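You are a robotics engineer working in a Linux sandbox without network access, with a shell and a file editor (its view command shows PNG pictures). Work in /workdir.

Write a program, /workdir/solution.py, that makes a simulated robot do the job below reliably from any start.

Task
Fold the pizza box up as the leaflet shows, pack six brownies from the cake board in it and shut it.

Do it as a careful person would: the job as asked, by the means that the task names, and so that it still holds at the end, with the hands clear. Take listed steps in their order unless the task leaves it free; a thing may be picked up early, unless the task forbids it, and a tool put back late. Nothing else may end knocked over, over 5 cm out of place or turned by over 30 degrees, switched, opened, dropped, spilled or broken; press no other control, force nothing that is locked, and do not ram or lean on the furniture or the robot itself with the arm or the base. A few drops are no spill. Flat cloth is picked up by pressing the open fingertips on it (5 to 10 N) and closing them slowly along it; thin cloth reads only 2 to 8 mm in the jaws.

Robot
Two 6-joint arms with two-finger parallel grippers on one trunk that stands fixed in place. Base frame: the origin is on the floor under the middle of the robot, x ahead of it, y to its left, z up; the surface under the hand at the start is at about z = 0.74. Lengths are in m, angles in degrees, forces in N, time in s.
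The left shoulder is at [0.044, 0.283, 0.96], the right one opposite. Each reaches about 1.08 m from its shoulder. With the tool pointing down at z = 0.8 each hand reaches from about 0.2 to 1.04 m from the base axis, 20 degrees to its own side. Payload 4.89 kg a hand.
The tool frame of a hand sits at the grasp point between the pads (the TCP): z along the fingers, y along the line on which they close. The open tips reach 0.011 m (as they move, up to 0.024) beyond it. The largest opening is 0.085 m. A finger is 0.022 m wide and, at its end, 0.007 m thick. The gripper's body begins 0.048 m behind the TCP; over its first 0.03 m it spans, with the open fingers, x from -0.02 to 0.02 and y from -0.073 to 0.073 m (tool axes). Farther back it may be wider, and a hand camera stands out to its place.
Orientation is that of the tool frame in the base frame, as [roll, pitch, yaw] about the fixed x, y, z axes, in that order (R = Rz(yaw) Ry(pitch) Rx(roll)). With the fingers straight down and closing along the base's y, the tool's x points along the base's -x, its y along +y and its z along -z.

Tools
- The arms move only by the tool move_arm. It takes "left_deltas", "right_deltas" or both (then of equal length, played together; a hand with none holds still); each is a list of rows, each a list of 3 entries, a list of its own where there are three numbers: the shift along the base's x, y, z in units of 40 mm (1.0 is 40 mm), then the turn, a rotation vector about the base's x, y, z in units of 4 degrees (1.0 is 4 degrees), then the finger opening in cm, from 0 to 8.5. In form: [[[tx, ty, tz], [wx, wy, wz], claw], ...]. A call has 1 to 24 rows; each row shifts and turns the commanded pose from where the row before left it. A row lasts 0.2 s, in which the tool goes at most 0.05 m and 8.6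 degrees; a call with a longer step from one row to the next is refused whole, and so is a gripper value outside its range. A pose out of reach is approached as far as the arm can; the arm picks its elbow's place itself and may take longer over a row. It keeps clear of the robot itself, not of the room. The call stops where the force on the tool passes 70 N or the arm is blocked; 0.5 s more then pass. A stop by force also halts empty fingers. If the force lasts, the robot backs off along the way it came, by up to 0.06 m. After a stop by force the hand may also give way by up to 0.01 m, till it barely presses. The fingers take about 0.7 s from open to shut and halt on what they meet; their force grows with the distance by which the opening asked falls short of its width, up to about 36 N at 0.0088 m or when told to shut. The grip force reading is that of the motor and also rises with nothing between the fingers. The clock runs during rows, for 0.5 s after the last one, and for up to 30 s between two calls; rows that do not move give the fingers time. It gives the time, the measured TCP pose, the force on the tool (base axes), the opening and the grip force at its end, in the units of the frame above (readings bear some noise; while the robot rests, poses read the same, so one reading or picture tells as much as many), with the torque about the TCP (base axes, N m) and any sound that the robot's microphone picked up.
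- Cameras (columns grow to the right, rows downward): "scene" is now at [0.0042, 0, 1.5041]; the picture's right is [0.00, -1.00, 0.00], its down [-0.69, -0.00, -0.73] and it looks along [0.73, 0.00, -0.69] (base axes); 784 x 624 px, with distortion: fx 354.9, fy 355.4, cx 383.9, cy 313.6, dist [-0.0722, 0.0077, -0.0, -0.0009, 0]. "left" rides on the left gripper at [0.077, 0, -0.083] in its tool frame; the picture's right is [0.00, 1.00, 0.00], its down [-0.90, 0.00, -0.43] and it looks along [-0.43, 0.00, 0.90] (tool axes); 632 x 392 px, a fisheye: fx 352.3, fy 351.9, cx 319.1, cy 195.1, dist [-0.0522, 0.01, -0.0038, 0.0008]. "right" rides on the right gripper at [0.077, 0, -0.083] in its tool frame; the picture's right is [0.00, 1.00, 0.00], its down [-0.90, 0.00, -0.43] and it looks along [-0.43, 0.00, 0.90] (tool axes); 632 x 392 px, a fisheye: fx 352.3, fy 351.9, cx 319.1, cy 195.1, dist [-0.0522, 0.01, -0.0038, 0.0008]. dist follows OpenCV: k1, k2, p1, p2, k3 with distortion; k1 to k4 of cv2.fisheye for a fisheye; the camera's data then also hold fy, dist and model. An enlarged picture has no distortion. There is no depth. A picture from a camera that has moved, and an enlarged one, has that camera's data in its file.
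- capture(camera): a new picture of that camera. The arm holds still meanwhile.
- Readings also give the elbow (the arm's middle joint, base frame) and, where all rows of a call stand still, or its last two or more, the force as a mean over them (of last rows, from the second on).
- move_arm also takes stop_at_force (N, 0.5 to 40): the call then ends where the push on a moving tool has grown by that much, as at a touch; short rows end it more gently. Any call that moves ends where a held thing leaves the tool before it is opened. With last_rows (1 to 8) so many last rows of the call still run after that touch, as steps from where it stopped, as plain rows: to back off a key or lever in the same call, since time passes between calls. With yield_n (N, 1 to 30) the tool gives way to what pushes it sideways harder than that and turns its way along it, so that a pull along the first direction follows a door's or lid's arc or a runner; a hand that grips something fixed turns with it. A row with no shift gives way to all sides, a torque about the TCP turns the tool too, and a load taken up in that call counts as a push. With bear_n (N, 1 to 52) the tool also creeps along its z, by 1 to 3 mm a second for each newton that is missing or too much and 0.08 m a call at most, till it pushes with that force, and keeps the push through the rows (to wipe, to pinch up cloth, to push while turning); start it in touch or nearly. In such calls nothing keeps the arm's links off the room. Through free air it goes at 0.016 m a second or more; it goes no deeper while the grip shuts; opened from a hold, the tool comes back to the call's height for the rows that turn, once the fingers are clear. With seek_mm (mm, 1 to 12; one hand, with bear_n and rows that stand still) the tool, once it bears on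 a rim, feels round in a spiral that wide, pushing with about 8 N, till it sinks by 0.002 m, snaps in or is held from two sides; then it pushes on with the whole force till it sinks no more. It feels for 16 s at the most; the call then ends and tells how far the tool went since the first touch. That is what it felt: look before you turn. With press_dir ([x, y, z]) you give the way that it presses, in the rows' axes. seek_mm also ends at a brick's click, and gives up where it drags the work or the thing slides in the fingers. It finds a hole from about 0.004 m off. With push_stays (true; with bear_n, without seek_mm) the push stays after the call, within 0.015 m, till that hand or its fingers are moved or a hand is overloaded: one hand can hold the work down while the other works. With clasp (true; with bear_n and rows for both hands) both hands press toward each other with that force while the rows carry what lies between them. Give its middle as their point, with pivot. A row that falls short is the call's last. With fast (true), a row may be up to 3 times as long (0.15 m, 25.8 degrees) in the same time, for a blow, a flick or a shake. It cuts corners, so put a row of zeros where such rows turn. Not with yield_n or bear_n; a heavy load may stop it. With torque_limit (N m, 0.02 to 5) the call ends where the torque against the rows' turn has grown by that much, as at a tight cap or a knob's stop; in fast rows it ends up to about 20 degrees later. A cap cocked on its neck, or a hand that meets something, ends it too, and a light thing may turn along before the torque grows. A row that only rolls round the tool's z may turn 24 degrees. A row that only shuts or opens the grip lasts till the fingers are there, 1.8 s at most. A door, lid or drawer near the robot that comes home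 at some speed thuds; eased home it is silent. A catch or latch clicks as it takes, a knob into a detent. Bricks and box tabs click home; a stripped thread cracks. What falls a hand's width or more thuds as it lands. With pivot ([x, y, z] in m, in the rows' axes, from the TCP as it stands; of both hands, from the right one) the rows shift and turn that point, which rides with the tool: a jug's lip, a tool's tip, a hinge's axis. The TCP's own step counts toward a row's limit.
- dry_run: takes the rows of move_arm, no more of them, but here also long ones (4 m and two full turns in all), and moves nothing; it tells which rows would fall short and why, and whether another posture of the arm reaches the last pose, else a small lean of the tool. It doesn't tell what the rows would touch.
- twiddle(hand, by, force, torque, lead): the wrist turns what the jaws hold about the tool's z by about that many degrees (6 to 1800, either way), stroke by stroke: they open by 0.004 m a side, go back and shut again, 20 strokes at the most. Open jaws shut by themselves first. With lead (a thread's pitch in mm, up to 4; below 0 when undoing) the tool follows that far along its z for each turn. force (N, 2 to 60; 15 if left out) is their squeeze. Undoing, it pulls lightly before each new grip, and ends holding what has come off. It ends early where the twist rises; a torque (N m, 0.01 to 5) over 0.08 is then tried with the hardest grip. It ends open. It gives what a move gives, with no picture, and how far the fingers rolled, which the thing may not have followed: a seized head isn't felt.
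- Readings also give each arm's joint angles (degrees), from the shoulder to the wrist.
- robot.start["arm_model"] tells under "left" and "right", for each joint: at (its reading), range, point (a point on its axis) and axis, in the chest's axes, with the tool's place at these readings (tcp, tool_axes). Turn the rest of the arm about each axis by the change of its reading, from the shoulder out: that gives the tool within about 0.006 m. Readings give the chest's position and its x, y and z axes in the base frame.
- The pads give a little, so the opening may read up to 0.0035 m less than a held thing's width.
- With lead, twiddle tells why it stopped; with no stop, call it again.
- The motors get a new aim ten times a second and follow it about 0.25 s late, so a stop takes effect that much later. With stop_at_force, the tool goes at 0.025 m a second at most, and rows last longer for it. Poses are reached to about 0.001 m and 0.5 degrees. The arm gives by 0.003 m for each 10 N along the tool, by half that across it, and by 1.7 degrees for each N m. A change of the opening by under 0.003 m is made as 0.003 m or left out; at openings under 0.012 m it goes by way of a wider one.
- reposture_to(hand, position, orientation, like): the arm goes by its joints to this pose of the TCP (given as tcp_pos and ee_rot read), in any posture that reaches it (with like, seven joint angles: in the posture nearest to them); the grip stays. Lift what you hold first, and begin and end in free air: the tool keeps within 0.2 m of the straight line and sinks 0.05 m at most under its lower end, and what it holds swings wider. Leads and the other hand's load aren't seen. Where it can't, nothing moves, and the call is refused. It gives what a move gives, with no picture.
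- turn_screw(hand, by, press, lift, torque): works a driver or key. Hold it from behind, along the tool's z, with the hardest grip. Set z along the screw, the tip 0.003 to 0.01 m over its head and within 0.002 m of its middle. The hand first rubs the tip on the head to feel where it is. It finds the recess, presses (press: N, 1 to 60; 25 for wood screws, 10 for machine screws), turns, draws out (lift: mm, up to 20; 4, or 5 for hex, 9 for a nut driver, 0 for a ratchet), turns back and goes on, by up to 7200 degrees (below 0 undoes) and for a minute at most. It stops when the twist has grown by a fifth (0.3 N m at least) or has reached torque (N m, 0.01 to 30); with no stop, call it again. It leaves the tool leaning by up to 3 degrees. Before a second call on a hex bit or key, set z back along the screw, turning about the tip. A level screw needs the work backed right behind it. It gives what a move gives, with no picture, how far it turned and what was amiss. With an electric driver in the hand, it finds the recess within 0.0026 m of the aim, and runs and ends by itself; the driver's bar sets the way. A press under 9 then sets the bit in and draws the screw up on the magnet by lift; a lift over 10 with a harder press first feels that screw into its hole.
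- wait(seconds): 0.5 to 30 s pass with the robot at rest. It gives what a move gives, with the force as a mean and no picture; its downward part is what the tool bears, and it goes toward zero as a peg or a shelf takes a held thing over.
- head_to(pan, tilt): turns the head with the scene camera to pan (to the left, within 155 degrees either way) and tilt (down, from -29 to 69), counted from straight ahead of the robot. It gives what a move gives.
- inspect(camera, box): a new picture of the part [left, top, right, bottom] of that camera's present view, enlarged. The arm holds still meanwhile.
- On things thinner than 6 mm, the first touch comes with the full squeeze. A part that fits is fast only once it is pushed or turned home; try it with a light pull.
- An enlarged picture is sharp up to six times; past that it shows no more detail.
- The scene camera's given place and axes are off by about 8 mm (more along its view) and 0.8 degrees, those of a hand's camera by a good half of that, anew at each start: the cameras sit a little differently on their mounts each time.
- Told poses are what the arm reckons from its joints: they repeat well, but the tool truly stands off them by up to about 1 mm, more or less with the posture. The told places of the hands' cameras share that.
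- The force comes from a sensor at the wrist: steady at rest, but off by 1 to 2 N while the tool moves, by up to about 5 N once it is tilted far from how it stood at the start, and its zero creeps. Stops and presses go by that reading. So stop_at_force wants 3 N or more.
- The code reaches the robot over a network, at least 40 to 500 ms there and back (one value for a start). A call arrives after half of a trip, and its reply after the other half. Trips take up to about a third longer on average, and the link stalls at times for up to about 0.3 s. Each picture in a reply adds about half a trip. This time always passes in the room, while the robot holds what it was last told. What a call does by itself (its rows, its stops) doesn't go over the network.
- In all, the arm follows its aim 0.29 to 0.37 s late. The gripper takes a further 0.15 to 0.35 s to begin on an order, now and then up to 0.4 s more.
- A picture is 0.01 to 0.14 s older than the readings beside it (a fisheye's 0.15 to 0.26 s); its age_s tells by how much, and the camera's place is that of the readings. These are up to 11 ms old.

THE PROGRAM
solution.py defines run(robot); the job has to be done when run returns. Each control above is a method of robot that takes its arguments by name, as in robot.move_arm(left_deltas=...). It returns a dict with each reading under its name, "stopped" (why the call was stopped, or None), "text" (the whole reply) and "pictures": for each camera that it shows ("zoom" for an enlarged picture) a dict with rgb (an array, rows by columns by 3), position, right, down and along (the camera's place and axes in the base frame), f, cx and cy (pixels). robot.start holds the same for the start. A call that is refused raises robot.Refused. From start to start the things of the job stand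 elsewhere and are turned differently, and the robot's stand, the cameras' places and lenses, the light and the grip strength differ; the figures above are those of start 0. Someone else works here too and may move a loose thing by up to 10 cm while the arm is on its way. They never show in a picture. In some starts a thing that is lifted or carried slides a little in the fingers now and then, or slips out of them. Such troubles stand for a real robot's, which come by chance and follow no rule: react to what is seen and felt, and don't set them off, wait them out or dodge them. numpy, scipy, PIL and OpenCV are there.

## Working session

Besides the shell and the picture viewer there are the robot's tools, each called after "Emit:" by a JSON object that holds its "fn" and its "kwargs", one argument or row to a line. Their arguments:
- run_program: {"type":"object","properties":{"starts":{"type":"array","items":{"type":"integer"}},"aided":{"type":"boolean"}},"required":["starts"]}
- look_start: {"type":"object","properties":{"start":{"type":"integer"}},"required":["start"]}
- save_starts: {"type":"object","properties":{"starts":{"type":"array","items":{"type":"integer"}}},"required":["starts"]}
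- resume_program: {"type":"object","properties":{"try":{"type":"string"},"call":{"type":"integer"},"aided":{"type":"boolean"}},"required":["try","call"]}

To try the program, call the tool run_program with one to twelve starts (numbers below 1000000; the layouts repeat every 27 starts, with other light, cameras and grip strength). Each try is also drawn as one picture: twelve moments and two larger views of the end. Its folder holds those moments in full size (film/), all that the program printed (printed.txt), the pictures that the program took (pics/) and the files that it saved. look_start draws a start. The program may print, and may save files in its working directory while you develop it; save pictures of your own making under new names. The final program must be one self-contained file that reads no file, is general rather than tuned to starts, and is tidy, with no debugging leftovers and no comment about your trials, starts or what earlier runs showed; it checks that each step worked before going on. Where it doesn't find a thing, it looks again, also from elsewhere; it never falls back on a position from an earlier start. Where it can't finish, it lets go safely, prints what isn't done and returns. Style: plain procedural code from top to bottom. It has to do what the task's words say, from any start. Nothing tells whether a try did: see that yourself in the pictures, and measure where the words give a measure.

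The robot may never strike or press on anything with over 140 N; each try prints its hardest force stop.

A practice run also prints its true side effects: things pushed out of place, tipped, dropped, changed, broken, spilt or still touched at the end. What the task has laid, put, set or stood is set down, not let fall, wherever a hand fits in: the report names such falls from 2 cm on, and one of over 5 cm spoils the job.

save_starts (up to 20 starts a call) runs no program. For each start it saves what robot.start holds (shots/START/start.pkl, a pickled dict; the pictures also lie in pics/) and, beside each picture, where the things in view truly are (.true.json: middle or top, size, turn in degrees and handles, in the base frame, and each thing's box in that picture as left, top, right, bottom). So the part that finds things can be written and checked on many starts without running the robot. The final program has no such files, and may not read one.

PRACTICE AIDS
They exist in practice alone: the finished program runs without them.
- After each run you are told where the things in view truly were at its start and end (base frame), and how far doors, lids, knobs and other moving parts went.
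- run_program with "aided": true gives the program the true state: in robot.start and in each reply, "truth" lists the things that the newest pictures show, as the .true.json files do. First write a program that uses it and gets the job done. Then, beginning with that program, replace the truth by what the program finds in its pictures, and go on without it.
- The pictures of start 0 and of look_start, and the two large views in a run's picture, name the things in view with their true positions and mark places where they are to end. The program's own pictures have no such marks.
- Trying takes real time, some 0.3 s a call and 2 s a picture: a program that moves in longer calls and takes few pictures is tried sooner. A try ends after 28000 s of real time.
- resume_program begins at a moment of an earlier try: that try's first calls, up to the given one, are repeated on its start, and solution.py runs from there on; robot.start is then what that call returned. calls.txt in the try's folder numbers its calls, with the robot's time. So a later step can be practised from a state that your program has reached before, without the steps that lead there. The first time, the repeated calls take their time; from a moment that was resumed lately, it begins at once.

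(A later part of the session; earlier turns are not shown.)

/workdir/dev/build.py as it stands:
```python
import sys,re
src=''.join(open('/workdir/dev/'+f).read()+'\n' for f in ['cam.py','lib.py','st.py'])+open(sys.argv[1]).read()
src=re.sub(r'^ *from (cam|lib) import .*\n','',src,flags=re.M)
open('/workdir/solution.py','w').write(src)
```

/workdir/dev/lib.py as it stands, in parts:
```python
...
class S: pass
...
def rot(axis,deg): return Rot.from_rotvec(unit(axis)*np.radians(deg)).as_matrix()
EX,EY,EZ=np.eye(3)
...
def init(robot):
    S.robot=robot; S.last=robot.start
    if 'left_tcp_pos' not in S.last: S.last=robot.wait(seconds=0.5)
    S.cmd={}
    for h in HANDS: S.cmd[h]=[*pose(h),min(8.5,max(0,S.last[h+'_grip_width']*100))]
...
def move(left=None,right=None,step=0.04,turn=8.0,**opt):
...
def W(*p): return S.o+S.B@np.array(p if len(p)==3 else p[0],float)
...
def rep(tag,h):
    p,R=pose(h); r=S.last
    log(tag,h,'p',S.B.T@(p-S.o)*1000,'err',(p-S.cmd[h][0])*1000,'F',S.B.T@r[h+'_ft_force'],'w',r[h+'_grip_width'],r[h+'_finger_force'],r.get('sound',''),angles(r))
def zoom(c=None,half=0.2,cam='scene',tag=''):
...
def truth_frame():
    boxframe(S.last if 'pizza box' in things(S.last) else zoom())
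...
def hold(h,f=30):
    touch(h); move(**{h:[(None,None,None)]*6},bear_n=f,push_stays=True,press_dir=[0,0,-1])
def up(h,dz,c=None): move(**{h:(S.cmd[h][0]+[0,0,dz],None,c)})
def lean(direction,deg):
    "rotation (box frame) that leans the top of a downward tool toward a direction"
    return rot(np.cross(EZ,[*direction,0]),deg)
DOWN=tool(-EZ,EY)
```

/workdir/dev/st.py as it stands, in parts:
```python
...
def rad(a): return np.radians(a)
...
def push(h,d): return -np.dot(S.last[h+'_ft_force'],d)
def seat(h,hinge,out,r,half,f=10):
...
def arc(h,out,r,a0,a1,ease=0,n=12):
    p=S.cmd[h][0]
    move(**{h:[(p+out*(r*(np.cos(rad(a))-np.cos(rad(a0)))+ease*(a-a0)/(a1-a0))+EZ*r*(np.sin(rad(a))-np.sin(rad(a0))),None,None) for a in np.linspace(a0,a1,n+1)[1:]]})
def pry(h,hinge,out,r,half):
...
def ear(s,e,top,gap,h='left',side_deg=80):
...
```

View /workdir/leaf.png

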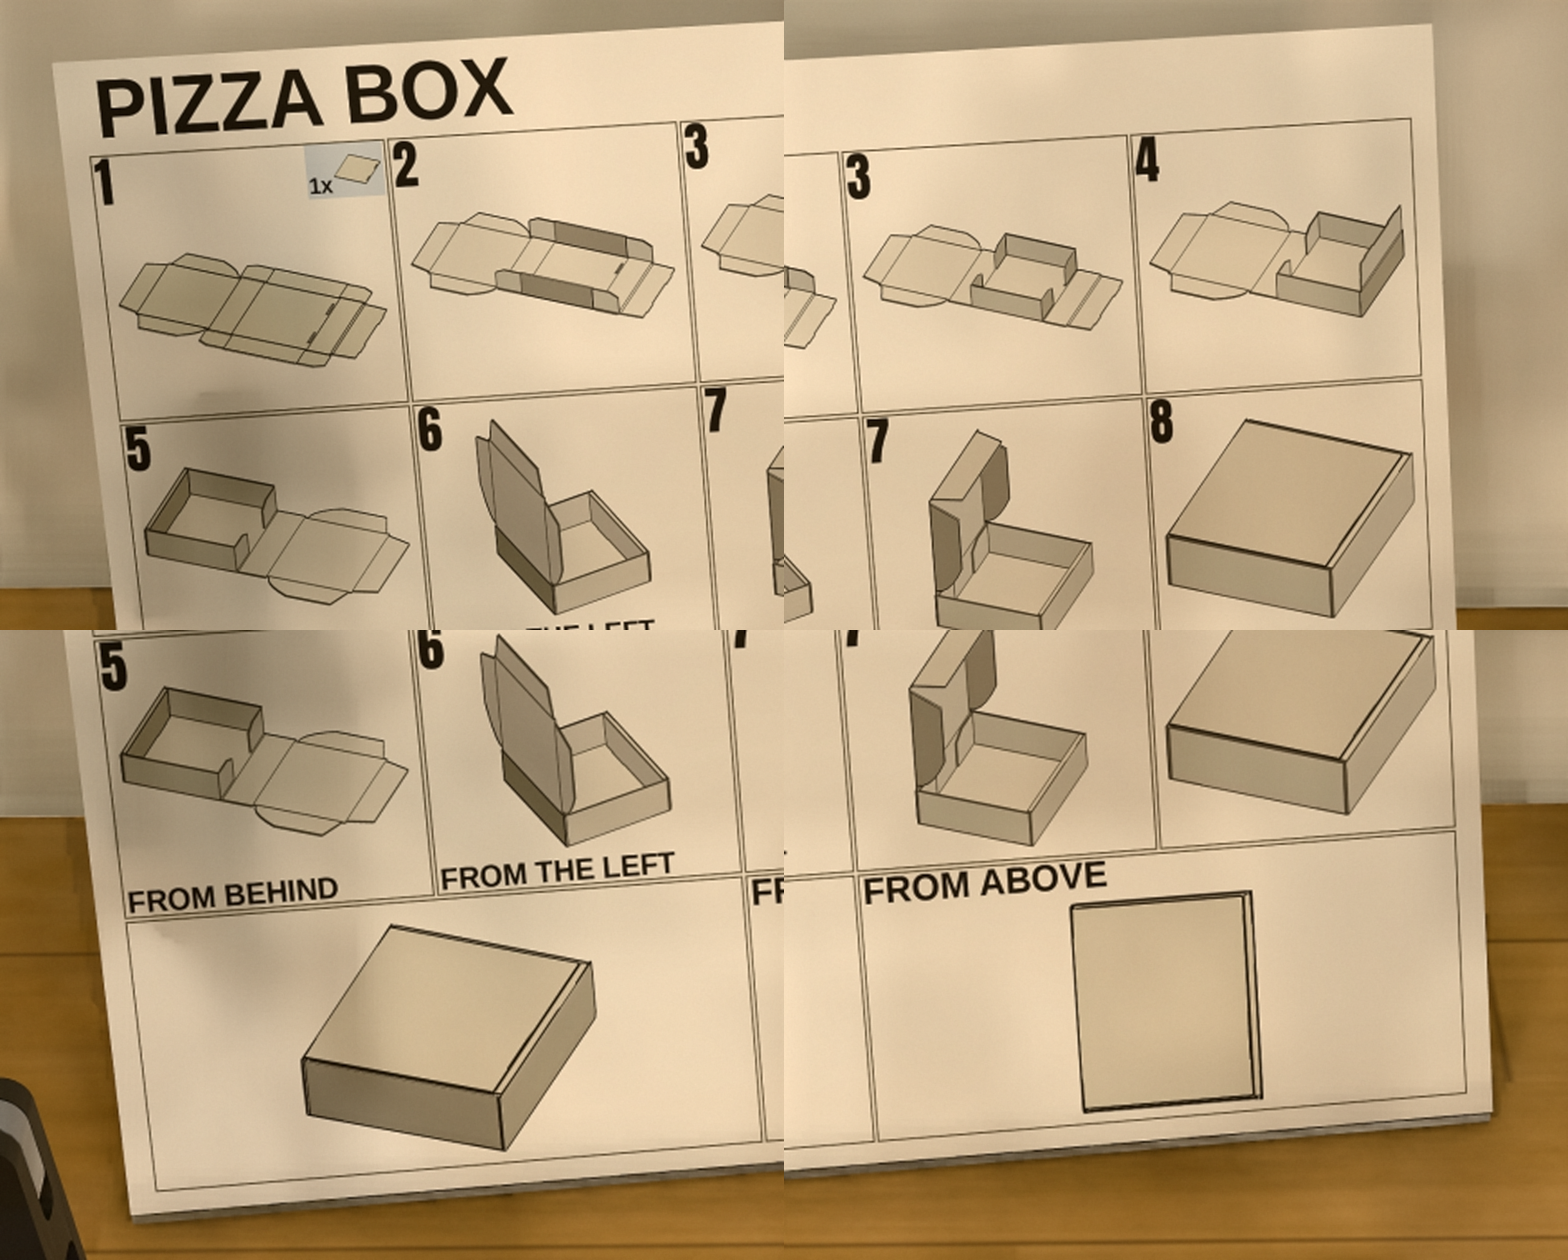

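Emit:
{"fn": "resume_program", "kwargs": {
  "try": "014_start6",
  "call": 68,
  "aided": true
}}

```text
start 6: the program ran to its end; ended at 230 s after 48 calls; force stops 0; side effects: none; picture: runs/015_start6/film.png
truly, at the start (base frame, m): pizza box middle [0.77, 0.167, 0.741], turned -30.0 degrees; brownie middle [0.804, -0.132, 0.76], turned -87.0 degrees; pizza box inside top [0.77, 0.168, 0.742], turned -30.0 degrees; brownie middle [0.644, -0.132, 0.76], turned -86.0 degrees; brownie middle [0.724, -0.21, 0.76], turned -91.0 degrees; brownie middle [0.804, -0.21, 0.76], turned -90.0 degrees; brownie middle [0.724, -0.132, 0.76], turned -90.0 degrees; brownie middle [0.644, -0.21, 0.76], turned -92.0 degrees; folded teal t-shirt middle [0.735, -0.399, 0.771], turned -89.0 degrees; folded teal t-shirt middle [0.745, -0.395, 0.75], turned -91.0 degrees; pizza box left side middle [0.663, 0.228, 0.741], turned to 0.0 degrees (shut 90.0, open 0.0); pizza box left back ear middle [0.719, 0.324, 0.741], turned to 0.0 degrees (shut 90.0, open 0.0); pizza box left front ear middle [0.608, 0.13, 0.741], turned to -0.0 degrees (shut 90.0, open 0.0); pizza box back wall middle [0.825, 0.264, 0.741], turned to -0.0 degrees (shut 90.0, open 0.0); cake board middle [0.724, -0.171, 0.745], turned -90.0 degrees; pizza box front wall middle [0.714, 0.07, 0.741], turned to -0.0 degrees (shut 90.0, open 0.0)
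truly, at the end (base frame, m): pizza box middle [0.745, 0.191, 0.741], turned -14.0 degrees; brownie middle [0.804, -0.132, 0.76], turned -87.0 degrees; pizza box inside top [0.746, 0.193, 0.743], turned -14.0 degrees; brownie middle [0.644, -0.132, 0.76], turned -86.0 degrees; brownie middle [0.724, -0.21, 0.76], turned -91.0 degrees; brownie middle [0.804, -0.21, 0.76], turned -90.0 degrees; brownie middle [0.724, -0.132, 0.76], turned -90.0 degrees; brownie middle [0.644, -0.21, 0.76], turned -92.0 degrees; cake board middle [0.724, -0.171, 0.745], turned -90.0 degrees; pizza box inner wall middle [0.705, 0.026, 0.741], turned to 0.0 degrees (shut 90.0, open 0.0); pizza box wall top middle [0.712, 0.054, 0.741], turned to -0.0 degrees (shut 90.0, open 0.0); pizza box front wall middle [0.719, 0.082, 0.741], turned to 0.0 degrees (shut 90.0, open 0.0); pizza box right front ear middle [0.799, 0.089, 0.775], turned to 82.4 degrees (shut 90.0, open 0.0); pizza box left front ear middle [0.65, 0.126, 0.775], turned to 82.5 degrees (shut 90.0, open 0.0); pizza box lid flap middle [0.822, 0.505, 0.741], turned to 0.0 degrees (shut 90.0, open 0.0); pizza box lid middle [0.798, 0.404, 0.741], turned to -0.0 degrees (shut 90.0, open 0.0)
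truly, parts that move: pizza box left side turns from 90 (shut) to 0 (open) degrees: 0 at the start, 0 to 139.7 on the way, 72 at the end; pizza box left back ear turns from 90 (shut) to 0 (open) degrees: 0 at the start, -6.2 to 154.9 on the way, 83.2 at the end; pizza box left front ear turns from 90 (shut) to 0 (open) degrees: -0 at the start, -6.3 to 157.9 on the way, 82.5 at the end; pizza box back wall turns from 90 (shut) to 0 (open) degrees: -0 at the start, -0.2 to 0.4 on the way, 0 at the end; pizza box front wall turns from 90 (shut) to 0 (open) degrees: -0 at the start, -1.6 to 0.1 on the way, 0 at the end; pizza box left lid wing turns from 90 (shut) to 0 (open) degrees: 0 at the start, 0 to 0 on the way, 0 at the end; pizza box lid turns from 90 (shut) to 0 (open) degrees: 0 at the start, 0 to 0 on the way, -0 at the end; pizza box right back ear turns from 90 (shut) to 0 (open) degrees: 0 at the start, -7.2 to 157.8 on the way, 84.5 at the end
```

```bash
cd /workdir; ./s
```

```text
/workdir/runs/015_start6 6
ZOOM  {'left side': 71.4, 'left front ear': -0.6, 'right side': 72.1, 'right front ear': -0.6, 'right back ear': -0.7} [[0.745, 0.193, 0.741], -14.0, 0]
box [745. 193. 740.] -13.84600655172459
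ZOOM  {'left front ear': -0.6, 'right side': 72.1, 'right front ear': -0.6, 'right back ear': -0.7} [[0.745, 0.193, 0.741], -14.0, 0]
box [745.3 193.  740. ] -13.930166123514283
fork left p [-104.9  129.4   47.6]  F [-0.7  0.1  0.5] w 0.0032 0.6  {'lbe': 1.1, 'lfe': -0.6, 'ls': 78.4, 'box': ([-0.0, -0.0, 1.0], -14.0, 0)}
ear45 left p [-71.8 115.4  53.3]  F [-1.   0.8  0.3] w 0.004 0.0  {'lbe': 45.4, 'lfe': -0.6, 'ls': 79.1, 'box': ([-0.0, -0.0, 1.0], -14.0, 0)}
ear90 left p [-58.9  82.5  55.9]  F [0.1 1.  0. ] w 0.004 0.3  {'lbe': 89.4, 'ls': 78.2, 'lfe': -0.6, 'rfe': -0.6, 'box': ([-0.0, -0.0, 1.0], -14.0, 0)}
ear135 left p [-71.7  49.1  53.2]  F [ 0.7 -0.  -0.2] w 0.004 1.9  {'lbe': 133.1, 'ls': 76.0, 'lfe': -0.6, 'rfe': -0.6, 'box': ([-0.0, -0.0, 1.0], -14.0, 0)}
ear150 left p [-81.8  41.1  51.2]  F [ 0.2 -1.   0.3] w 0.0048 1.9  {'lbe': 147.7, 'iw': 0.4, 'ls': 75.4, 'fw': -0.6, 'lfe': -0.6, 'rfe': -0.6, 'box': ([-0.0, -0.0, 2.0], -14.0, 0)}
ear158 left p [-87.   38.3  50.2]  F [ 0.5 -1.8  0.4] w 0.0052 3.0  {'lbe': 154.9, 'iw': 0.9, 'ls': 75.5, 'wt': 0.3, 'fw': -1.6, 'lfe': -0.6, 'bw': 0.3, 'rfe': -0.6, 'box': ([-0.0, -0.0, 2.0], -14.0, 0)}
  stopped: stopped in row 13 (left hand): the held thing left the tool; the comma
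free left p [-70.9  86.6 123.2]  F [ 0.   0.8 -0.5] w 0.02 0.1  {'iw': 0.6, 'wt': 0.6, 'fw': -1.6, 'lbe': 83.2, 'lfe': -0.6, 'ls': 71.7, 'bw': 0.4, 'rfe': -0.6, 'box': ([-0.0, -0.0, 2.0], -14.0, 0)}
ZOOM  {'inner wall': 0.6, 'wall top': 0.6, 'front wall': -1.6, 'left back ear': 83.2, 'left front ear': -0.6, 'left side': 71.7, 'right front ear': -0.6} [[0.745, 0.193, 0.742], -14.0, 0]
box [744.9 193.  740. ] -13.799022267831168
fork left p [104.4 130.1  46.9]  F [-0.6  0.1  1.2] w 0.0024 14.6  {'iw': 0.4, 'wt': 0.5, 'fw': -1.2, 'lfe': -0.6, 'bw': 0.3, 'rs': 79.7, 'box': ([0.0, 0.0, 2.0], -14.0, 0)}
ear90 left p [58.5 83.  55.3]  F [ 0.3 -0.8 -0.5] w 0.0024 14.5  {'rbe': 90.0, 'rs': 80.2, 'lfe': -0.6, 'lbe': 83.2, 'box': ([0.0, 0.0, 1.0], -14.0, 0)}
ear150 left p [81.5 42.4 51.2]  F [-0.4  2.1  0.5] w 0.0024 14.9  {'rbe': 150.0, 'rs': 80.3, 'lfe': -0.6, 'rfe': -0.6, 'box': ([0.0, 0.0, 1.0], -14.0, 0)}
ear158 left p [87.1 39.4 50.3]  F [0.3 0.5 0.5] w 0.0024 14.5  {'rbe': 157.8, 'rs': 80.4, 'lfe': -0.6, 'rfe': -0.6, 'box': ([0.0, 0.0, 1.0], -14.0, 0)}
free left p [ 70.4  87.1 124. ]  F [-0.3 -0.9 -0.5] w 0.02 0.1  {'rbe': 84.5, 'lfe': -0.6, 'rs': 72.3, 'rfe': -0.6, 'box': ([0.0, 0.0, 1.0], -14.0, 0)}
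ZOOM  {'right back ear': 84.5, 'left front ear': -0.6, 'right side': 72.3, 'right front ear': -0.6} [[0.745, 0.193, 0.741], -14.0, 0]
box [745.3 193.  740. ] -13.946629777403597
fork left p [-103.7 -130.    47.3]  F [-1.8 -1.3  2.5] w 0.0024 14.3  {'lfe': 0.5, 'ls': 79.8, 'rfe': -0.6, 'lbe': 83.2, 'box': ([-0.0, -0.0, 1.0], -14.0, 0)}
ear90 left p [-57.2 -82.6  55.5]  F [ 1.3 -0.4  2.3] w 0.0024 14.3  {'lfe': 90.2, 'ls': 79.9, 'rfe': -0.6, 'lbe': 83.2, 'rs': 72.3, 'box': ([-0.0, -0.0, 1.0], -14.0, 0)}
ear158 left p [-86.1 -38.7  50.4]  F [-0.7  1.2  1.2] w 0.0024 14.7  {'lfe': 157.9, 'ls': 80.2, 'lbe': 83.2, 'rfe': -0.6, 'box': ([-0.0, -0.0, 1.0], -14.0, 0)}
free left p [-70.1 -87.2 124.1]  F [-0.2  0.  -0.2] w 0.02 0.1  {'lfe': 82.5, 'ls': 72.0, 'rfe': -0.6, 'lbe': 83.2, 'box': ([-0.0, -0.0, 1.0], -14.0, 0)}
ZOOM  {'left front ear': 82.5, 'left side': 72.0, 'right front ear': -0.6, 'left back ear': 83.2} [[0.745, 0.193, 0.741], -14.0, 0]
box [745.4 193.  740. ] -13.925520613574768
fork left p [ 104.5 -129.4   48.2]  F [ 1.2 -0.6  0.3] w 0.0024 14.5  {'lfe': 82.5, 'rs': 80.4, 'ls': 72.0, 'box': ([-0.0, -0.0, 1.0], -14.0, 0)}
ear90 left p [ 58.3 -82.7  56.2]  F [-0.  -1.2 -0.1] w 0.0024 14.1  {'rfe': 89.7, 'rs': 79.9, 'lfe': 82.5, 'rbe': 84.5, 'ls': 72.0, 'box': ([-0.0, -0.0, 1.0], -14.0, 0)}
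ear158 left p [ 86.9 -38.6  50.9]  F [-0.9 -0.9  1.8] w 0.0024 14.0  {'rfe': 157.8, 'rs': 80.0, 'lfe': 82.5, 'rbe': 84.5, 'box': ([-0.0, -0.0, 1.0], -14.0, 0)}
free left p [ 70.4 -86.1 124.9]  F [-0.5 -0.5 -0.3] w 0.02 0.0  {'rfe': 82.4, 'lfe': 82.5, 'rs': 72.6, 'rbe': 84.5, 'box': ([-0.0, -0.0, 1.0], -14.0, 0)}
ZOOM  {'right front ear': 82.4, 'left front ear': 82.5} [[0.745, 0.191, 0.741], -14.0, 0]
```

View /workdir/o.jpg

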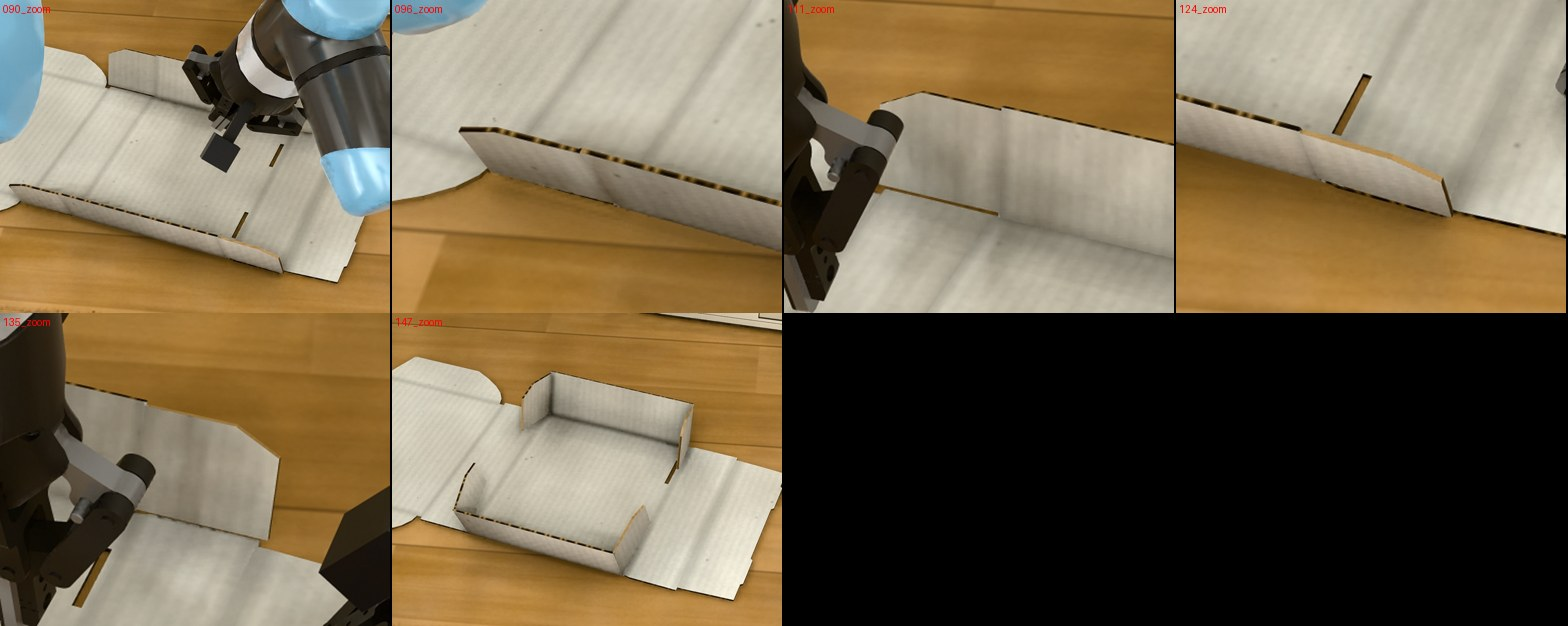

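```bash
cd /workdir; tail -4 runs/015_start6/calls.txt
cat >> dev/st.py <<'E'
def tiplen(w): x=w/0.085; return 0.0242-0.0132*(0.8*x*x+0.2*x)
def roll_at(alpha,w,za,dy=0,X=0):
    a=rad(alpha); zt=np.array([0,np.sin(a),-np.cos(a)]); u=np.array([0,np.cos(a),np.sin(a)])
    A=np.array([X,-0.0871+dy,za])
    return (W(A-zt*tiplen(w)+u*w/2),S.B@lean((0,-1),alpha)@DOWN,w*100)
E
cat > dev/e4.py <<'E'
def run(robot):
    init(robot); zoom(np.array([0.74,0.19,0.76])); truth_frame(); B=S.B
    RH=B@lean((0,1),35)@DOWN; RW=B@DOWN
    move(right=(W(0,-0.215,0.12),RW,0),left=(W(0,0.06,0.14),RH,0))
    move(right=(W(0,-0.215,0.04),RW,0),left=(W(0,0.035,0.035),RH,0))
    hold('left'); zoom(W(0,-0.1,0.02),0.13); truth_frame()
    pry('right',W(0,-0.0856,0),-B[:,1],0.1104,0.007); zoom(W(0,-0.1,0.02),0.13)
    move(right=(S.cmd['right'][0]-B[:,1]*0.05+[0,0,0.03],None,None)); rep('off','right'); zoom(W(0,-0.1,0.02),0.13)
E
python3 dev/build.py dev/e4.py
```

```text
113 225.2 s move_arm
114 226.7 s move_arm
115 229.8 s move_arm
116 230.1 s inspect
```

Emit:
{"fn": "resume_program", "kwargs": {
  "try": "015_start6",
  "call": 116,
  "aided": true
}}

```text
start 6: the program ran to its end; ended at 344 s after 72 calls; force stops 0; side effects: bake box is still touched; picture: runs/016_start6/film.png
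truly, at the start (base frame, m): pizza box middle [0.77, 0.167, 0.741], turned -30.0 degrees; brownie middle [0.804, -0.132, 0.76], turned -87.0 degrees; pizza box inside top [0.77, 0.168, 0.742], turned -30.0 degrees; brownie middle [0.644, -0.132, 0.76], turned -86.0 degrees; brownie middle [0.724, -0.21, 0.76], turned -91.0 degrees; brownie middle [0.804, -0.21, 0.76], turned -90.0 degrees; brownie middle [0.724, -0.132, 0.76], turned -90.0 degrees; brownie middle [0.644, -0.21, 0.76], turned -92.0 degrees; folded teal t-shirt middle [0.735, -0.399, 0.771], turned -89.0 degrees; folded teal t-shirt middle [0.745, -0.395, 0.75], turned -91.0 degrees; pizza box left side middle [0.663, 0.228, 0.741], turned to 0.0 degrees (shut 90.0, open 0.0); pizza box left back ear middle [0.719, 0.324, 0.741], turned to 0.0 degrees (shut 90.0, open 0.0); pizza box left front ear middle [0.608, 0.13, 0.741], turned to -0.0 degrees (shut 90.0, open 0.0); pizza box back wall middle [0.825, 0.264, 0.741], turned to -0.0 degrees (shut 90.0, open 0.0); cake board middle [0.724, -0.171, 0.745], turned -90.0 degrees; pizza box front wall middle [0.714, 0.07, 0.741], turned to -0.0 degrees (shut 90.0, open 0.0)
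truly, at the end (base frame, m): pizza box middle [0.747, 0.192, 0.741], turned -14.0 degrees; brownie middle [0.804, -0.132, 0.76], turned -87.0 degrees; pizza box inside top [0.748, 0.193, 0.742], turned -14.0 degrees; brownie middle [0.644, -0.132, 0.76], turned -86.0 degrees; brownie middle [0.724, -0.21, 0.76], turned -91.0 degrees; brownie middle [0.804, -0.21, 0.76], turned -90.0 degrees; brownie middle [0.724, -0.132, 0.76], turned -90.0 degrees; brownie middle [0.644, -0.21, 0.76], turned -92.0 degrees; pizza box back wall middle [0.775, 0.3, 0.741], turned to 0.0 degrees (shut 90.0, open 0.0); pizza box left back ear middle [0.694, 0.294, 0.775], turned to 83.1 degrees (shut 90.0, open 0.0); pizza box right back ear middle [0.843, 0.256, 0.775], turned to 84.5 degrees (shut 90.0, open 0.0); pizza box left side middle [0.646, 0.217, 0.766], turned to 71.9 degrees (shut 90.0, open 0.0); pizza box right side middle [0.848, 0.166, 0.766], turned to 72.5 degrees (shut 90.0, open 0.0); pizza box inner wall middle [0.706, 0.027, 0.741], turned to 0.0 degrees (shut 90.0, open 0.0); pizza box wall top middle [0.713, 0.055, 0.741], turned to -0.0 degrees (shut 90.0, open 0.0); pizza box left front ear middle [0.652, 0.127, 0.775], turned to 82.5 degrees (shut 90.0, open 0.0)
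truly, parts that move: pizza box left side turns from 90 (shut) to 0 (open) degrees: 0 at the start, 0 to 80.2 on the way, 71.9 at the end; pizza box left back ear turns from 90 (shut) to 0 (open) degrees: 0 at the start, -0.6 to 154.9 on the way, 83.1 at the end; pizza box left front ear turns from 90 (shut) to 0 (open) degrees: -0 at the start, -0.6 to 157.9 on the way, 82.5 at the end; pizza box back wall turns from 90 (shut) to 0 (open) degrees: -0 at the start, -0.2 to 0.4 on the way, 0 at the end; pizza box front wall turns from 90 (shut) to 0 (open) degrees: -0 at the start, -1.6 to 0.1 on the way, 0 at the end; pizza box wall top turns from 90 (shut) to 0 (open) degrees: -0 at the start, -0.1 to 0.6 on the way, -0 at the end; pizza box right side turns from 90 (shut) to 0 (open) degrees: 72.1 at the start, 72.1 to 80.4 on the way, 72.5 at the end; pizza box right front ear turns from 90 (shut) to 0 (open) degrees: -0.6 at the start, -0.6 to 157.8 on the way, 82.4 at the end
```

```bash
cd /workdir; ./s
```

```text
/workdir/runs/016_start6 5
ZOOM  {'right front ear': 82.4, 'left front ear': 82.5} [[0.745, 0.191, 0.741], -14.0, 0]
box [745.2 191.  740. ] -13.874765921319735
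ZOOM  {'left back ear': 83.2, 'right back ear': 84.5, 'left side': 72.0, 'right side': 72.6} [[0.746, 0.191, 0.741], -14.0, 0]
box [745.6 191.  740. ] -13.921404898820558
seated right p [  -0.4 -193.2   26.4]  F [ 0.5 -3.4  4.4] w 0.0 9.6  {'lbe': 83.2, 'rbe': 84.5, 'ls': 72.0, 'rs': 72.6, 'box': ([0.0, 0.0, 1.0], -14.0, 0)}
A right p [  -0.4 -180.5   74. ]  F [-0.7 -0.3 -1. ] w 0.0 16.5  {'lbe': 83.2, 'rbe': 84.5, 'ls': 72.0, 'rs': 72.6, 'box': ([0.0, 1.0, 1.0], -14.0, 0)}
rel right p [  -0.7 -209.2   74.2]  F [-0.1  0.1 -0.7] w 0.0 16.6  {'lbe': 83.2, 'rbe': 84.5, 'ls': 72.0, 'rs': 72.6, 'box': ([0.0, 1.0, 1.0], -14.0, 0)}
seated right p [  -0.1 -193.7   26. ]  F [ 0.1 -4.   5.4] w 0.0 16.6  {'lbe': 83.2, 'rbe': 84.5, 'ls': 72.0, 'rs': 72.6, 'box': ([1.0, 1.0, 1.0], -14.0, 0)}
A right p [  -0.8 -180.7   73.5]  F [-0.2 -0.6 -1.2] w 0.0 16.1  {'lbe': 83.2, 'rbe': 84.5, 'ls': 72.0, 'rs': 72.6, 'box': ([1.0, 1.0, 1.0], -14.0, 0)}
rel right p [  -1.  -209.8   73.7]  F [-0.5  0.3 -0.4] w 0.0 15.6  {'lbe': 83.2, 'rbe': 84.5, 'ls': 72.0, 'rs': 72.6, 'box': ([1.0, 1.0, 1.0], -14.0, 0)}
seated right p [  -0.1 -192.2   26.4]  F [ 0.4 -3.1  4. ] w 0.0 10.1  {'lbe': 83.2, 'rbe': 84.5, 'ls': 72.0, 'rs': 72.5, 'box': ([1.0, 1.0, 1.0], -14.0, 0)}
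A right p [  -0.9 -179.9   74.1]  F [-0.2 -0.4 -0.1] w 0.0 15.9  {'lbe': 83.2, 'rbe': 84.5, 'ls': 72.0, 'rs': 72.5, 'box': ([1.0, 1.0, 1.0], -14.0, 0)}
rel right p [  -1.1 -209.1   74.1]  F [0.1 0.1 0. ] w 0.0 15.6  {'lbe': 83.2, 'rbe': 84.5, 'ls': 72.0, 'rs': 72.5, 'box': ([1.0, 1.0, 1.0], -14.0, 0)}
seated right p [   0.2 -192.7   26.3]  F [-0.2 -4.1  4.9] w 0.0 13.9  {'lbe': 83.2, 'rbe': 84.5, 'ls': 71.9, 'rs': 72.5, 'box': ([1.0, 1.0, 1.0], -14.0, 0)}
A right p [  -0.4 -180.5   74.2]  F [-0.3 -0.6 -0.5] w 0.0 16.3  {'lbe': 83.2, 'rbe': 84.5, 'ls': 71.9, 'rs': 72.5, 'box': ([1.0, 1.0, 1.0], -14.0, 0)}
rel right p [  -0.5 -209.4   73.8]  F [-0.1 -0.8 -0.3] w 0.0 16.4  {'lbe': 83.2, 'rbe': 84.5, 'ls': 71.9, 'rs': 72.5, 'box': ([1.0, 1.0, 1.0], -14.0, 0)}
seated right p [  -0.  -192.9   26.3]  F [ 0.3 -2.9  4.7] w 0.0 15.9  {'lbe': 83.2, 'rbe': 84.5, 'ls': 71.9, 'rs': 72.5, 'box': ([1.0, 1.0, 1.0], -14.0, 0)}
B right p [  -0.2 -140.3  104.3]  F [-0.5 -0.8 -0.1] w 0.0 15.8  {'lbe': 83.1, 'rbe': 84.5, 'ls': 71.9, 'rs': 72.5, 'box': ([1.0, 1.0, 1.0], -14.0, 0)}
ZOOM  {'left back ear': 83.1, 'right back ear': 84.5, 'left side': 71.9, 'right side': 72.5} [[0.747, 0.192, 0.741], -14.0, 0]
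off right p [  -0.7 -190.   134.2]  F [-0.5 -0.2 -0.3] w 0.0 16.0  {'lbe': 83.1, 'rbe': 84.5, 'ls': 71.9, 'rs': 72.5, 'lfe': 82.5, 'box': ([1.0, 1.0, 1.0], -14.0, 0)}
ZOOM  {'left back ear': 83.1, 'right back ear': 84.5, 'left side': 71.9, 'right side': 72.5, 'left front ear': 82.5} [[0.747, 0.192, 0.741], -14.0, 0]
```

View /workdir/o.jpg

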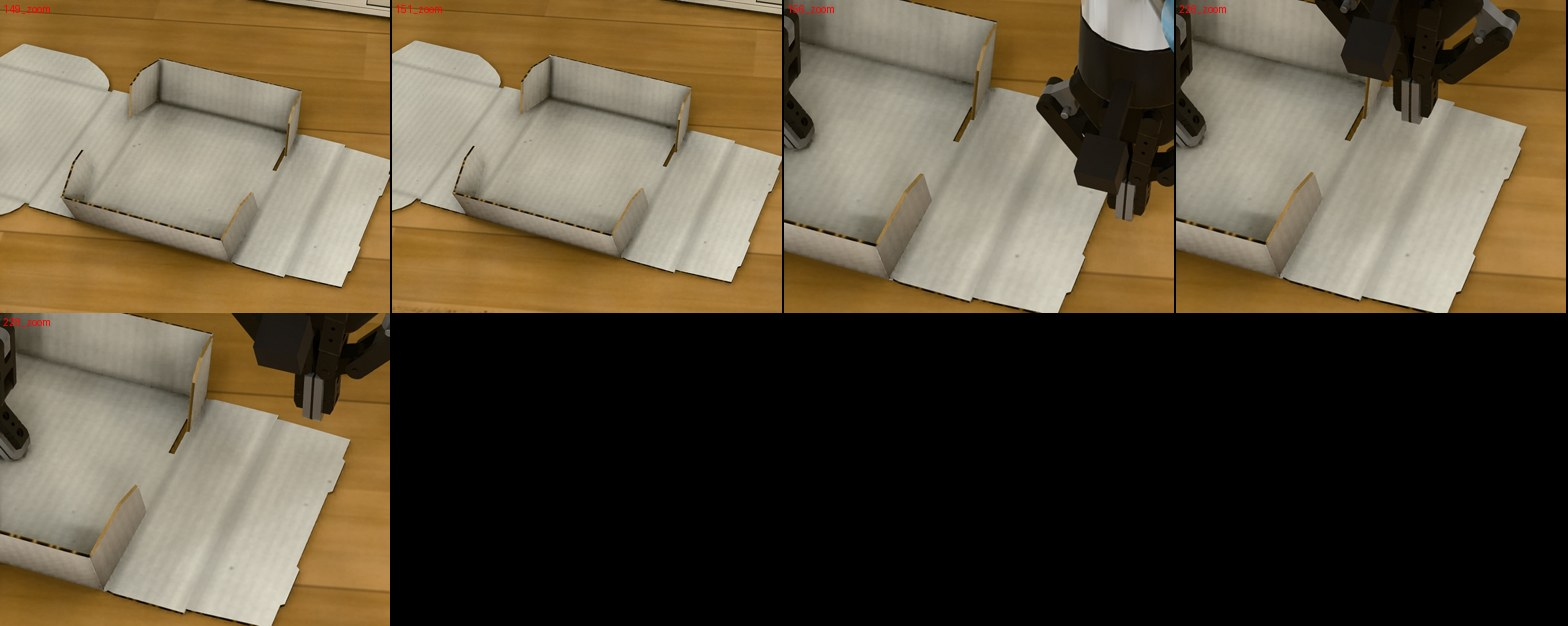

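```bash
cd /workdir
cat > dev/e4.py <<'E'
def run(robot):
    init(robot); zoom(np.array([0.74,0.19,0.76])); truth_frame(); B=S.B
    RH=B@lean((0,1),35)@DOWN; RW=B@rot(EZ,90)@DOWN
    move(right=(W(0,-0.215,0.12),RW,0),left=(W(0,0.06,0.14),RH,0))
    move(right=(W(0,-0.215,0.04),RW,0),left=(W(0,0.035,0.035),RH,0))
    hold('left'); zoom(W(0,-0.1,0.02),0.13); truth_frame()
    pry('right',W(0,-0.0856,0),-B[:,1],0.1104,0.011); zoom(W(0,-0.1,0.02),0.13)
    move(right=(S.cmd['right'][0]-B[:,1]*0.05+[0,0,0.03],None,None)); rep('off','right'); zoom(W(0,-0.1,0.02),0.13)
E
python3 dev/build.py dev/e4.py
```

```text
(no output)
```

Emit:
{"fn": "resume_program", "kwargs": {
  "try": "015_start6",
  "call": 116,
  "aided": true
}}

```text
start 6: the program ran to its end; ended at 298 s after 44 calls; force stops 0; side effects: bake box is still touched; picture: runs/017_start6/film.png
truly, at the start (base frame, m): pizza box middle [0.77, 0.167, 0.741], turned -30.0 degrees; brownie middle [0.804, -0.132, 0.76], turned -87.0 degrees; pizza box inside top [0.77, 0.168, 0.742], turned -30.0 degrees; brownie middle [0.644, -0.132, 0.76], turned -86.0 degrees; brownie middle [0.724, -0.21, 0.76], turned -91.0 degrees; brownie middle [0.804, -0.21, 0.76], turned -90.0 degrees; brownie middle [0.724, -0.132, 0.76], turned -90.0 degrees; brownie middle [0.644, -0.21, 0.76], turned -92.0 degrees; folded teal t-shirt middle [0.735, -0.399, 0.771], turned -89.0 degrees; folded teal t-shirt middle [0.745, -0.395, 0.75], turned -91.0 degrees; pizza box left side middle [0.663, 0.228, 0.741], turned to 0.0 degrees (shut 90.0, open 0.0); pizza box left back ear middle [0.719, 0.324, 0.741], turned to 0.0 degrees (shut 90.0, open 0.0); pizza box left front ear middle [0.608,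 0.13, 0.741], turned to -0.0 degrees (shut 90.0, open 0.0); pizza box back wall middle [0.825, 0.264, 0.741], turned to -0.0 degrees (shut 90.0, open 0.0); cake board middle [0.724, -0.171, 0.745], turned -90.0 degrees; pizza box front wall middle [0.714, 0.07, 0.741], turned to -0.0 degrees (shut 90.0, open 0.0)
truly, at the end (base frame, m): pizza box middle [0.747, 0.193, 0.741], turned -14.0 degrees; brownie middle [0.804, -0.132, 0.76], turned -87.0 degrees; pizza box inside top [0.747, 0.194, 0.742], turned -14.0 degrees; brownie middle [0.644, -0.132, 0.76], turned -86.0 degrees; brownie middle [0.724, -0.21, 0.76], turned -91.0 degrees; brownie middle [0.804, -0.21, 0.76], turned -90.0 degrees; brownie middle [0.724, -0.132, 0.76], turned -90.0 degrees; brownie middle [0.644, -0.21, 0.76], turned -92.0 degrees; pizza box back wall middle [0.774, 0.301, 0.741], turned to 0.0 degrees (shut 90.0, open 0.0); pizza box right back ear middle [0.842, 0.257, 0.775], turned to 84.5 degrees (shut 90.0, open 0.0); pizza box left back ear middle [0.693, 0.295, 0.775], turned to 83.1 degrees (shut 90.0, open 0.0); pizza box right side middle [0.848, 0.168, 0.766], turned to 72.5 degrees (shut 90.0, open 0.0); pizza box left side middle [0.646, 0.218, 0.766], turned to 72.0 degrees (shut 90.0, open 0.0); pizza box inner wall middle [0.707, 0.031, 0.761], turned to -0.3 degrees (shut 90.0, open 0.0); pizza box wall top middle [0.714, 0.056, 0.749], turned to 15.6 degrees (shut 90.0, open 0.0); pizza box right front ear middle [0.801, 0.09, 0.775], turned to 82.3 degrees (shut 90.0, open 0.0)
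truly, parts that move: pizza box left side turns from 90 (shut) to 0 (open) degrees: 0 at the start, 0 to 72 on the way, 72 at the end; pizza box left back ear turns from 90 (shut) to 0 (open) degrees: 0 at the start, 0 to 83.2 on the way, 83.1 at the end; pizza box left front ear turns from 90 (shut) to 0 (open) degrees: -0 at the start, -0 to 82.5 on the way, 82.5 at the end; pizza box back wall turns from 90 (shut) to 0 (open) degrees: -0 at the start, -0 to -0 on the way, 0 at the end; pizza box front wall turns from 90 (shut) to 0 (open) degrees: -0 at the start, -0 to 29.5 on the way, 29.5 at the end; pizza box inner wall turns from 90 (shut) to 0 (open) degrees: 0 at the start, -0.7 to 14.3 on the way, -0.3 at the end; pizza box wall top turns from 90 (shut) to 0 (open) degrees: -0 at the start, -0.7 to 39.7 on the way, 15.6 at the end; pizza box right front ear turns from 90 (shut) to 0 (open) degrees: 82.4 at the start, 82.3 to 82.4 on the way, 82.3 at the end
```

```bash
cd /workdir; ./s | sed -E "s/'(lbe|rbe)': [0-9.]*, //g"
```

```text
/workdir/runs/017_start6 5
ZOOM  {'right front ear': 82.4, 'left front ear': 82.5} [[0.745, 0.191, 0.741], -14.0, 0]
box [745.2 191.  740. ] -13.851983246730011
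ZOOM  {'right back ear': 84.5, 'left back ear': 83.2, 'right side': 72.6, 'left side': 72.0} [[0.746, 0.191, 0.741], -14.0, 0]
box [745.6 191.  740. ] -13.921404898820558
seated right p [   0.5 -204.1   24.6]  F [-1.9 -9.2  1.3] w 0.0 10.5  {'rs': 72.6, 'ls': 72.0, 'box': ([0.0, 1.0, 1.0], -14.0, 0)}
A right p [   0.3 -188.7   74.5]  F [-0.3 -0.5  0. ] w 0.0 16.2  {'iw': -0.7, 'wt': -0.7, 'fw': 0.7, 'rs': 72.6, 'ls': 72.0, 'box': ([0.0, 1.0, 1.0], -14.0, 0)}
rel right p [   0.5 -213.8   74.2]  F [-0.6 -0.  -0.2] w 0.0 16.1  {'iw': -0.7, 'wt': -0.7, 'rs': 72.6, 'ls': 72.0, 'fw': 0.7, 'box': ([0.0, 1.0, 1.0], -14.0, 0)}
seated right p [  -0.  -203.7   24. ]  F [-1.9 -9.8  2.6] w 0.0 9.8  {'iw': -0.7, 'wt': -0.7, 'fw': 0.7, 'rs': 72.6, 'ls': 72.0, 'box': ([1.0, 1.0, 1.0], -14.0, 0)}
A right p [   0.1 -190.1   74.3]  F [ 0.7 -4.6 -0.3] w 0.0 10.6  {'iw': 11.1, 'wt': 12.0, 'fw': 16.6, 'rs': 72.6, 'ls': 72.0, 'box': ([1.0, 1.0, 1.0], -14.0, 0)}
rel right p [  -0.3 -213.    73.8]  F [-0.3  0.1 -0.7] w 0.0 16.6  {'wt': -0.5, 'rs': 72.6, 'ls': 72.0, 'fw': 1.2, 'box': ([1.0, 1.0, 1.0], -14.0, 0)}
seated right p [   0.4 -203.2   23.9]  F [ -2.2 -10.    2.3] w 0.0 10.4  {'wt': -0.5, 'fw': 1.2, 'rs': 72.5, 'ls': 72.0, 'box': ([1.0, 1.0, 1.0], -14.0, 0)}
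B right p [   0.2 -149.4  104.7]  F [ 0.1 -3.2  0.5] w 0.0 10.3  {'iw': 14.3, 'wt': 39.7, 'fw': 29.3, 'rs': 72.5, 'ls': 72.0, 'box': ([1.0, 2.0, 1.0], -14.0, 0)}
ZOOM  {'inner wall': 14.1, 'wall top': 39.7, 'right back ear': 84.5, 'left back ear': 83.1, 'front wall': 29.5, 'right side': 72.5, 'left side': 72.0} [[0.747, 0.193, 0.741], -14.0, 0]
off right p [   0.4 -198.6  134.3]  F [ 0.5  0.2 -0.5] w 0.0 15.6  {'rs': 72.5, 'ls': 72.0, 'iw': -0.3, 'wt': 15.6, 'rfe': 82.3, 'box': ([1.0, 2.0, 1.0], -14.0, 0)}
ZOOM  {'right back ear': 84.5, 'left back ear': 83.1, 'right side': 72.5, 'left side': 72.0, 'wall top': 15.6, 'right front ear': 82.3} [[0.747, 0.193, 0.741], -14.0, 0]
```

```bash
cd /workdir; cat >> dev/st.py <<'E'
def front():
    h='right'; B=S.B
    RH=B@lean((0,1),35)@DOWN; RW=B@rot(EZ,90)@DOWN
    move(right=(W(0,-0.215,0.12),RW,0),left=(W(0,0.06,0.14),RH,0))
    move(right=(W(0,-0.215,0.04),RW,0),left=(W(0,0.035,0.035),RH,0))
    hold('left'); zoom(W(0,-0.1,0.02),0.13); truth_frame()
    hinge=W(0,-0.0856,0); out=-B[:,1]; r=0.1104; half=0.011
    for i in range(4):
        zero=seat(h,hinge,out,r,half); p0=S.cmd[h][0]
        arc(h,out,r,0,34,0.001); rep('A',h); F=push(h,-out)-zero
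        p=hinge+out*(r+half+0.006); p[2]=S.cmd[h][0][2]
        move(**{h:(p,None,None)},step=0.008); rep('rel',h)
        if F>1.5: break
    move(**{h:(p0+out*0.01+EZ*0.002,None,None)})
    def at(a,over,d): return (hinge+out*(half+(r-d)*np.cos(rad(a)))+EZ*(TIP+(r-d)*np.sin(rad(a))-over),None,0)
    move(**{h:at(4,0.006,0.003)},step=0.004); rep('seatB',h)
    move(**{h:[at(a,0.006,0.003) for a in range(8,50,4)]}); rep('B',h)
    move(**{h:[at(a,0.006+0.012*(a-48)/40,0.003) for a in range(52,89,4)]}); rep('C',h); zoom(W(0,-0.08,0.04),0.1)
    move(**{h:(W(0,-0.0856-0.014,0.092+TIP),B@DOWN,0)},turn=8); rep('turn',h)
    def upper(phi,alpha,w,r=0.04):
        a=rad(alpha); zt=np.array([0,np.sin(a),-np.cos(a)]); u=np.array([0,np.cos(a),np.sin(a)])
        P=np.array([0,-0.0856+r*np.sin(rad(phi)),0.0536+r*np.cos(rad(phi))])
        return (W(P-zt*tiplen(w)-u*(w/2+0.007)),B@lean((0,-1),alpha)@DOWN,w*100)
    move(**{h:upper(-5,45,0)}); rep('tilt',h)
    p=upper(-5,45,0.048); move(**{h:(p[0],p[1],4.8)},step=0.006); rep('open',h)
    for a in (20,40,60):
        move(**{h:upper(a,45,0.048)},step=0.005); rep('phi%d'%a,h)
    zoom(W(0,-0.08,0.04),0.1)
    for al in (45,30,15,0):
        move(**{h:roll_at(al,0.046,0.033)},step=0.005,turn=4); rep('al%d'%al,h)
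    zoom(W(0,-0.08,0.04),0.1)
    for w,z in ((0.035,0.025),(0.025,0.02),(0.015,0.018),(0.008,0.018)):
        move(**{h:roll_at(0,w,z)},step=0.002); rep('w%f'%w,h)
    move(**{h:[(None,None,0)]*3}); rep('shut',h); zoom(W(0,-0.08,0.04),0.1)
    move(**{h:[(None,None,3)]*3}); rep('open',h); up(h,0.1); rep('up',h)
E
cat > dev/e4.py <<'E'
def run(robot):
    init(robot); zoom(np.array([0.74,0.19,0.76])); truth_frame(); front(); zoom(W(0,0,0.03),0.13)
E
sed -i "s/S.last\[h+'_finger_force'\],r.get/r[h+'_finger_force'],r.get/" dev/lib.py
python3 dev/build.py dev/e4.py
```

```text
(no output)
```

Emit:
{"fn": "resume_program", "kwargs": {
  "try": "015_start6",
  "call": 116,
  "aided": true
}}

```text
start 6: the program ran to its end; ended at 356 s after 78 calls; force stops 0; side effects: bake box is still touched; picture: runs/018_start6/film.png
truly, at the start (base frame, m): pizza box middle [0.77, 0.167, 0.741], turned -30.0 degrees; brownie middle [0.804, -0.132, 0.76], turned -87.0 degrees; pizza box inside top [0.77, 0.168, 0.742], turned -30.0 degrees; brownie middle [0.644, -0.132, 0.76], turned -86.0 degrees; brownie middle [0.724, -0.21, 0.76], turned -91.0 degrees; brownie middle [0.804, -0.21, 0.76], turned -90.0 degrees; brownie middle [0.724, -0.132, 0.76], turned -90.0 degrees; brownie middle [0.644, -0.21, 0.76], turned -92.0 degrees; folded teal t-shirt middle [0.735, -0.399, 0.771], turned -89.0 degrees; folded teal t-shirt middle [0.745, -0.395, 0.75], turned -91.0 degrees; pizza box left side middle [0.663, 0.228, 0.741], turned to 0.0 degrees (shut 90.0, open 0.0); pizza box left back ear middle [0.719, 0.324, 0.741], turned to 0.0 degrees (shut 90.0, open 0.0); pizza box left front ear middle [0.608, 0.13, 0.741], turned to -0.0 degrees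 (shut 90.0, open 0.0); pizza box back wall middle [0.825, 0.264, 0.741], turned to -0.0 degrees (shut 90.0, open 0.0); cake board middle [0.724, -0.171, 0.745], turned -90.0 degrees; pizza box front wall middle [0.714, 0.07, 0.741], turned to -0.0 degrees (shut 90.0, open 0.0)
truly, at the end (base frame, m): pizza box middle [0.748, 0.193, 0.741], turned -14.0 degrees; brownie middle [0.804, -0.132, 0.76], turned -87.0 degrees; pizza box inside top [0.748, 0.194, 0.742], turned -14.0 degrees; brownie middle [0.644, -0.132, 0.76], turned -86.0 degrees; brownie middle [0.724, -0.21, 0.76], turned -91.0 degrees; brownie middle [0.804, -0.21, 0.76], turned -90.0 degrees; brownie middle [0.724, -0.132, 0.76], turned -90.0 degrees; brownie middle [0.644, -0.21, 0.76], turned -92.0 degrees; pizza box back wall middle [0.775, 0.301, 0.741], turned to 0.0 degrees (shut 90.0, open 0.0); pizza box right back ear middle [0.843, 0.257, 0.775], turned to 84.4 degrees (shut 90.0, open 0.0); pizza box left back ear middle [0.694, 0.295, 0.775], turned to 83.1 degrees (shut 90.0, open 0.0); pizza box left side middle [0.646, 0.218, 0.766], turned to 71.9 degrees (shut 90.0, open 0.0); pizza box right side middle [0.849, 0.167, 0.766], turned to 72.5 degrees (shut 90.0, open 0.0); pizza box left front ear middle [0.652, 0.127, 0.775], turned to 82.4 degrees (shut 90.0, open 0.0); pizza box right front ear middle [0.801, 0.09, 0.775], turned to 82.3 degrees (shut 90.0, open 0.0); pizza box front wall middle [0.72, 0.084, 0.742], turned to 0.6 degrees (shut 90.0, open 0.0)
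truly, parts that move: pizza box left side turns from 90 (shut) to 0 (open) degrees: 0 at the start, 0 to 72 on the way, 71.9 at the end; pizza box left back ear turns from 90 (shut) to 0 (open) degrees: 0 at the start, 0 to 83.2 on the way, 83.1 at the end; pizza box left front ear turns from 90 (shut) to 0 (open) degrees: -0 at the start, -0 to 82.5 on the way, 82.4 at the end; pizza box back wall turns from 90 (shut) to 0 (open) degrees: -0 at the start, -0 to -0 on the way, 0 at the end; pizza box front wall turns from 90 (shut) to 0 (open) degrees: -0 at the start, -0 to 0.8 on the way, 0.6 at the end; pizza box inner wall turns from 90 (shut) to 0 (open) degrees: 0 at the start, -0.8 to 0 on the way, -0.6 at the end; pizza box wall top turns from 90 (shut) to 0 (open) degrees: -0 at the start, -0.7 to -0 on the way, -0.5 at the end; pizza box right front ear turns from 90 (shut) to 0 (open) degrees: 82.4 at the start, 82.3 to 82.4 on the way, 82.3 at the end
```

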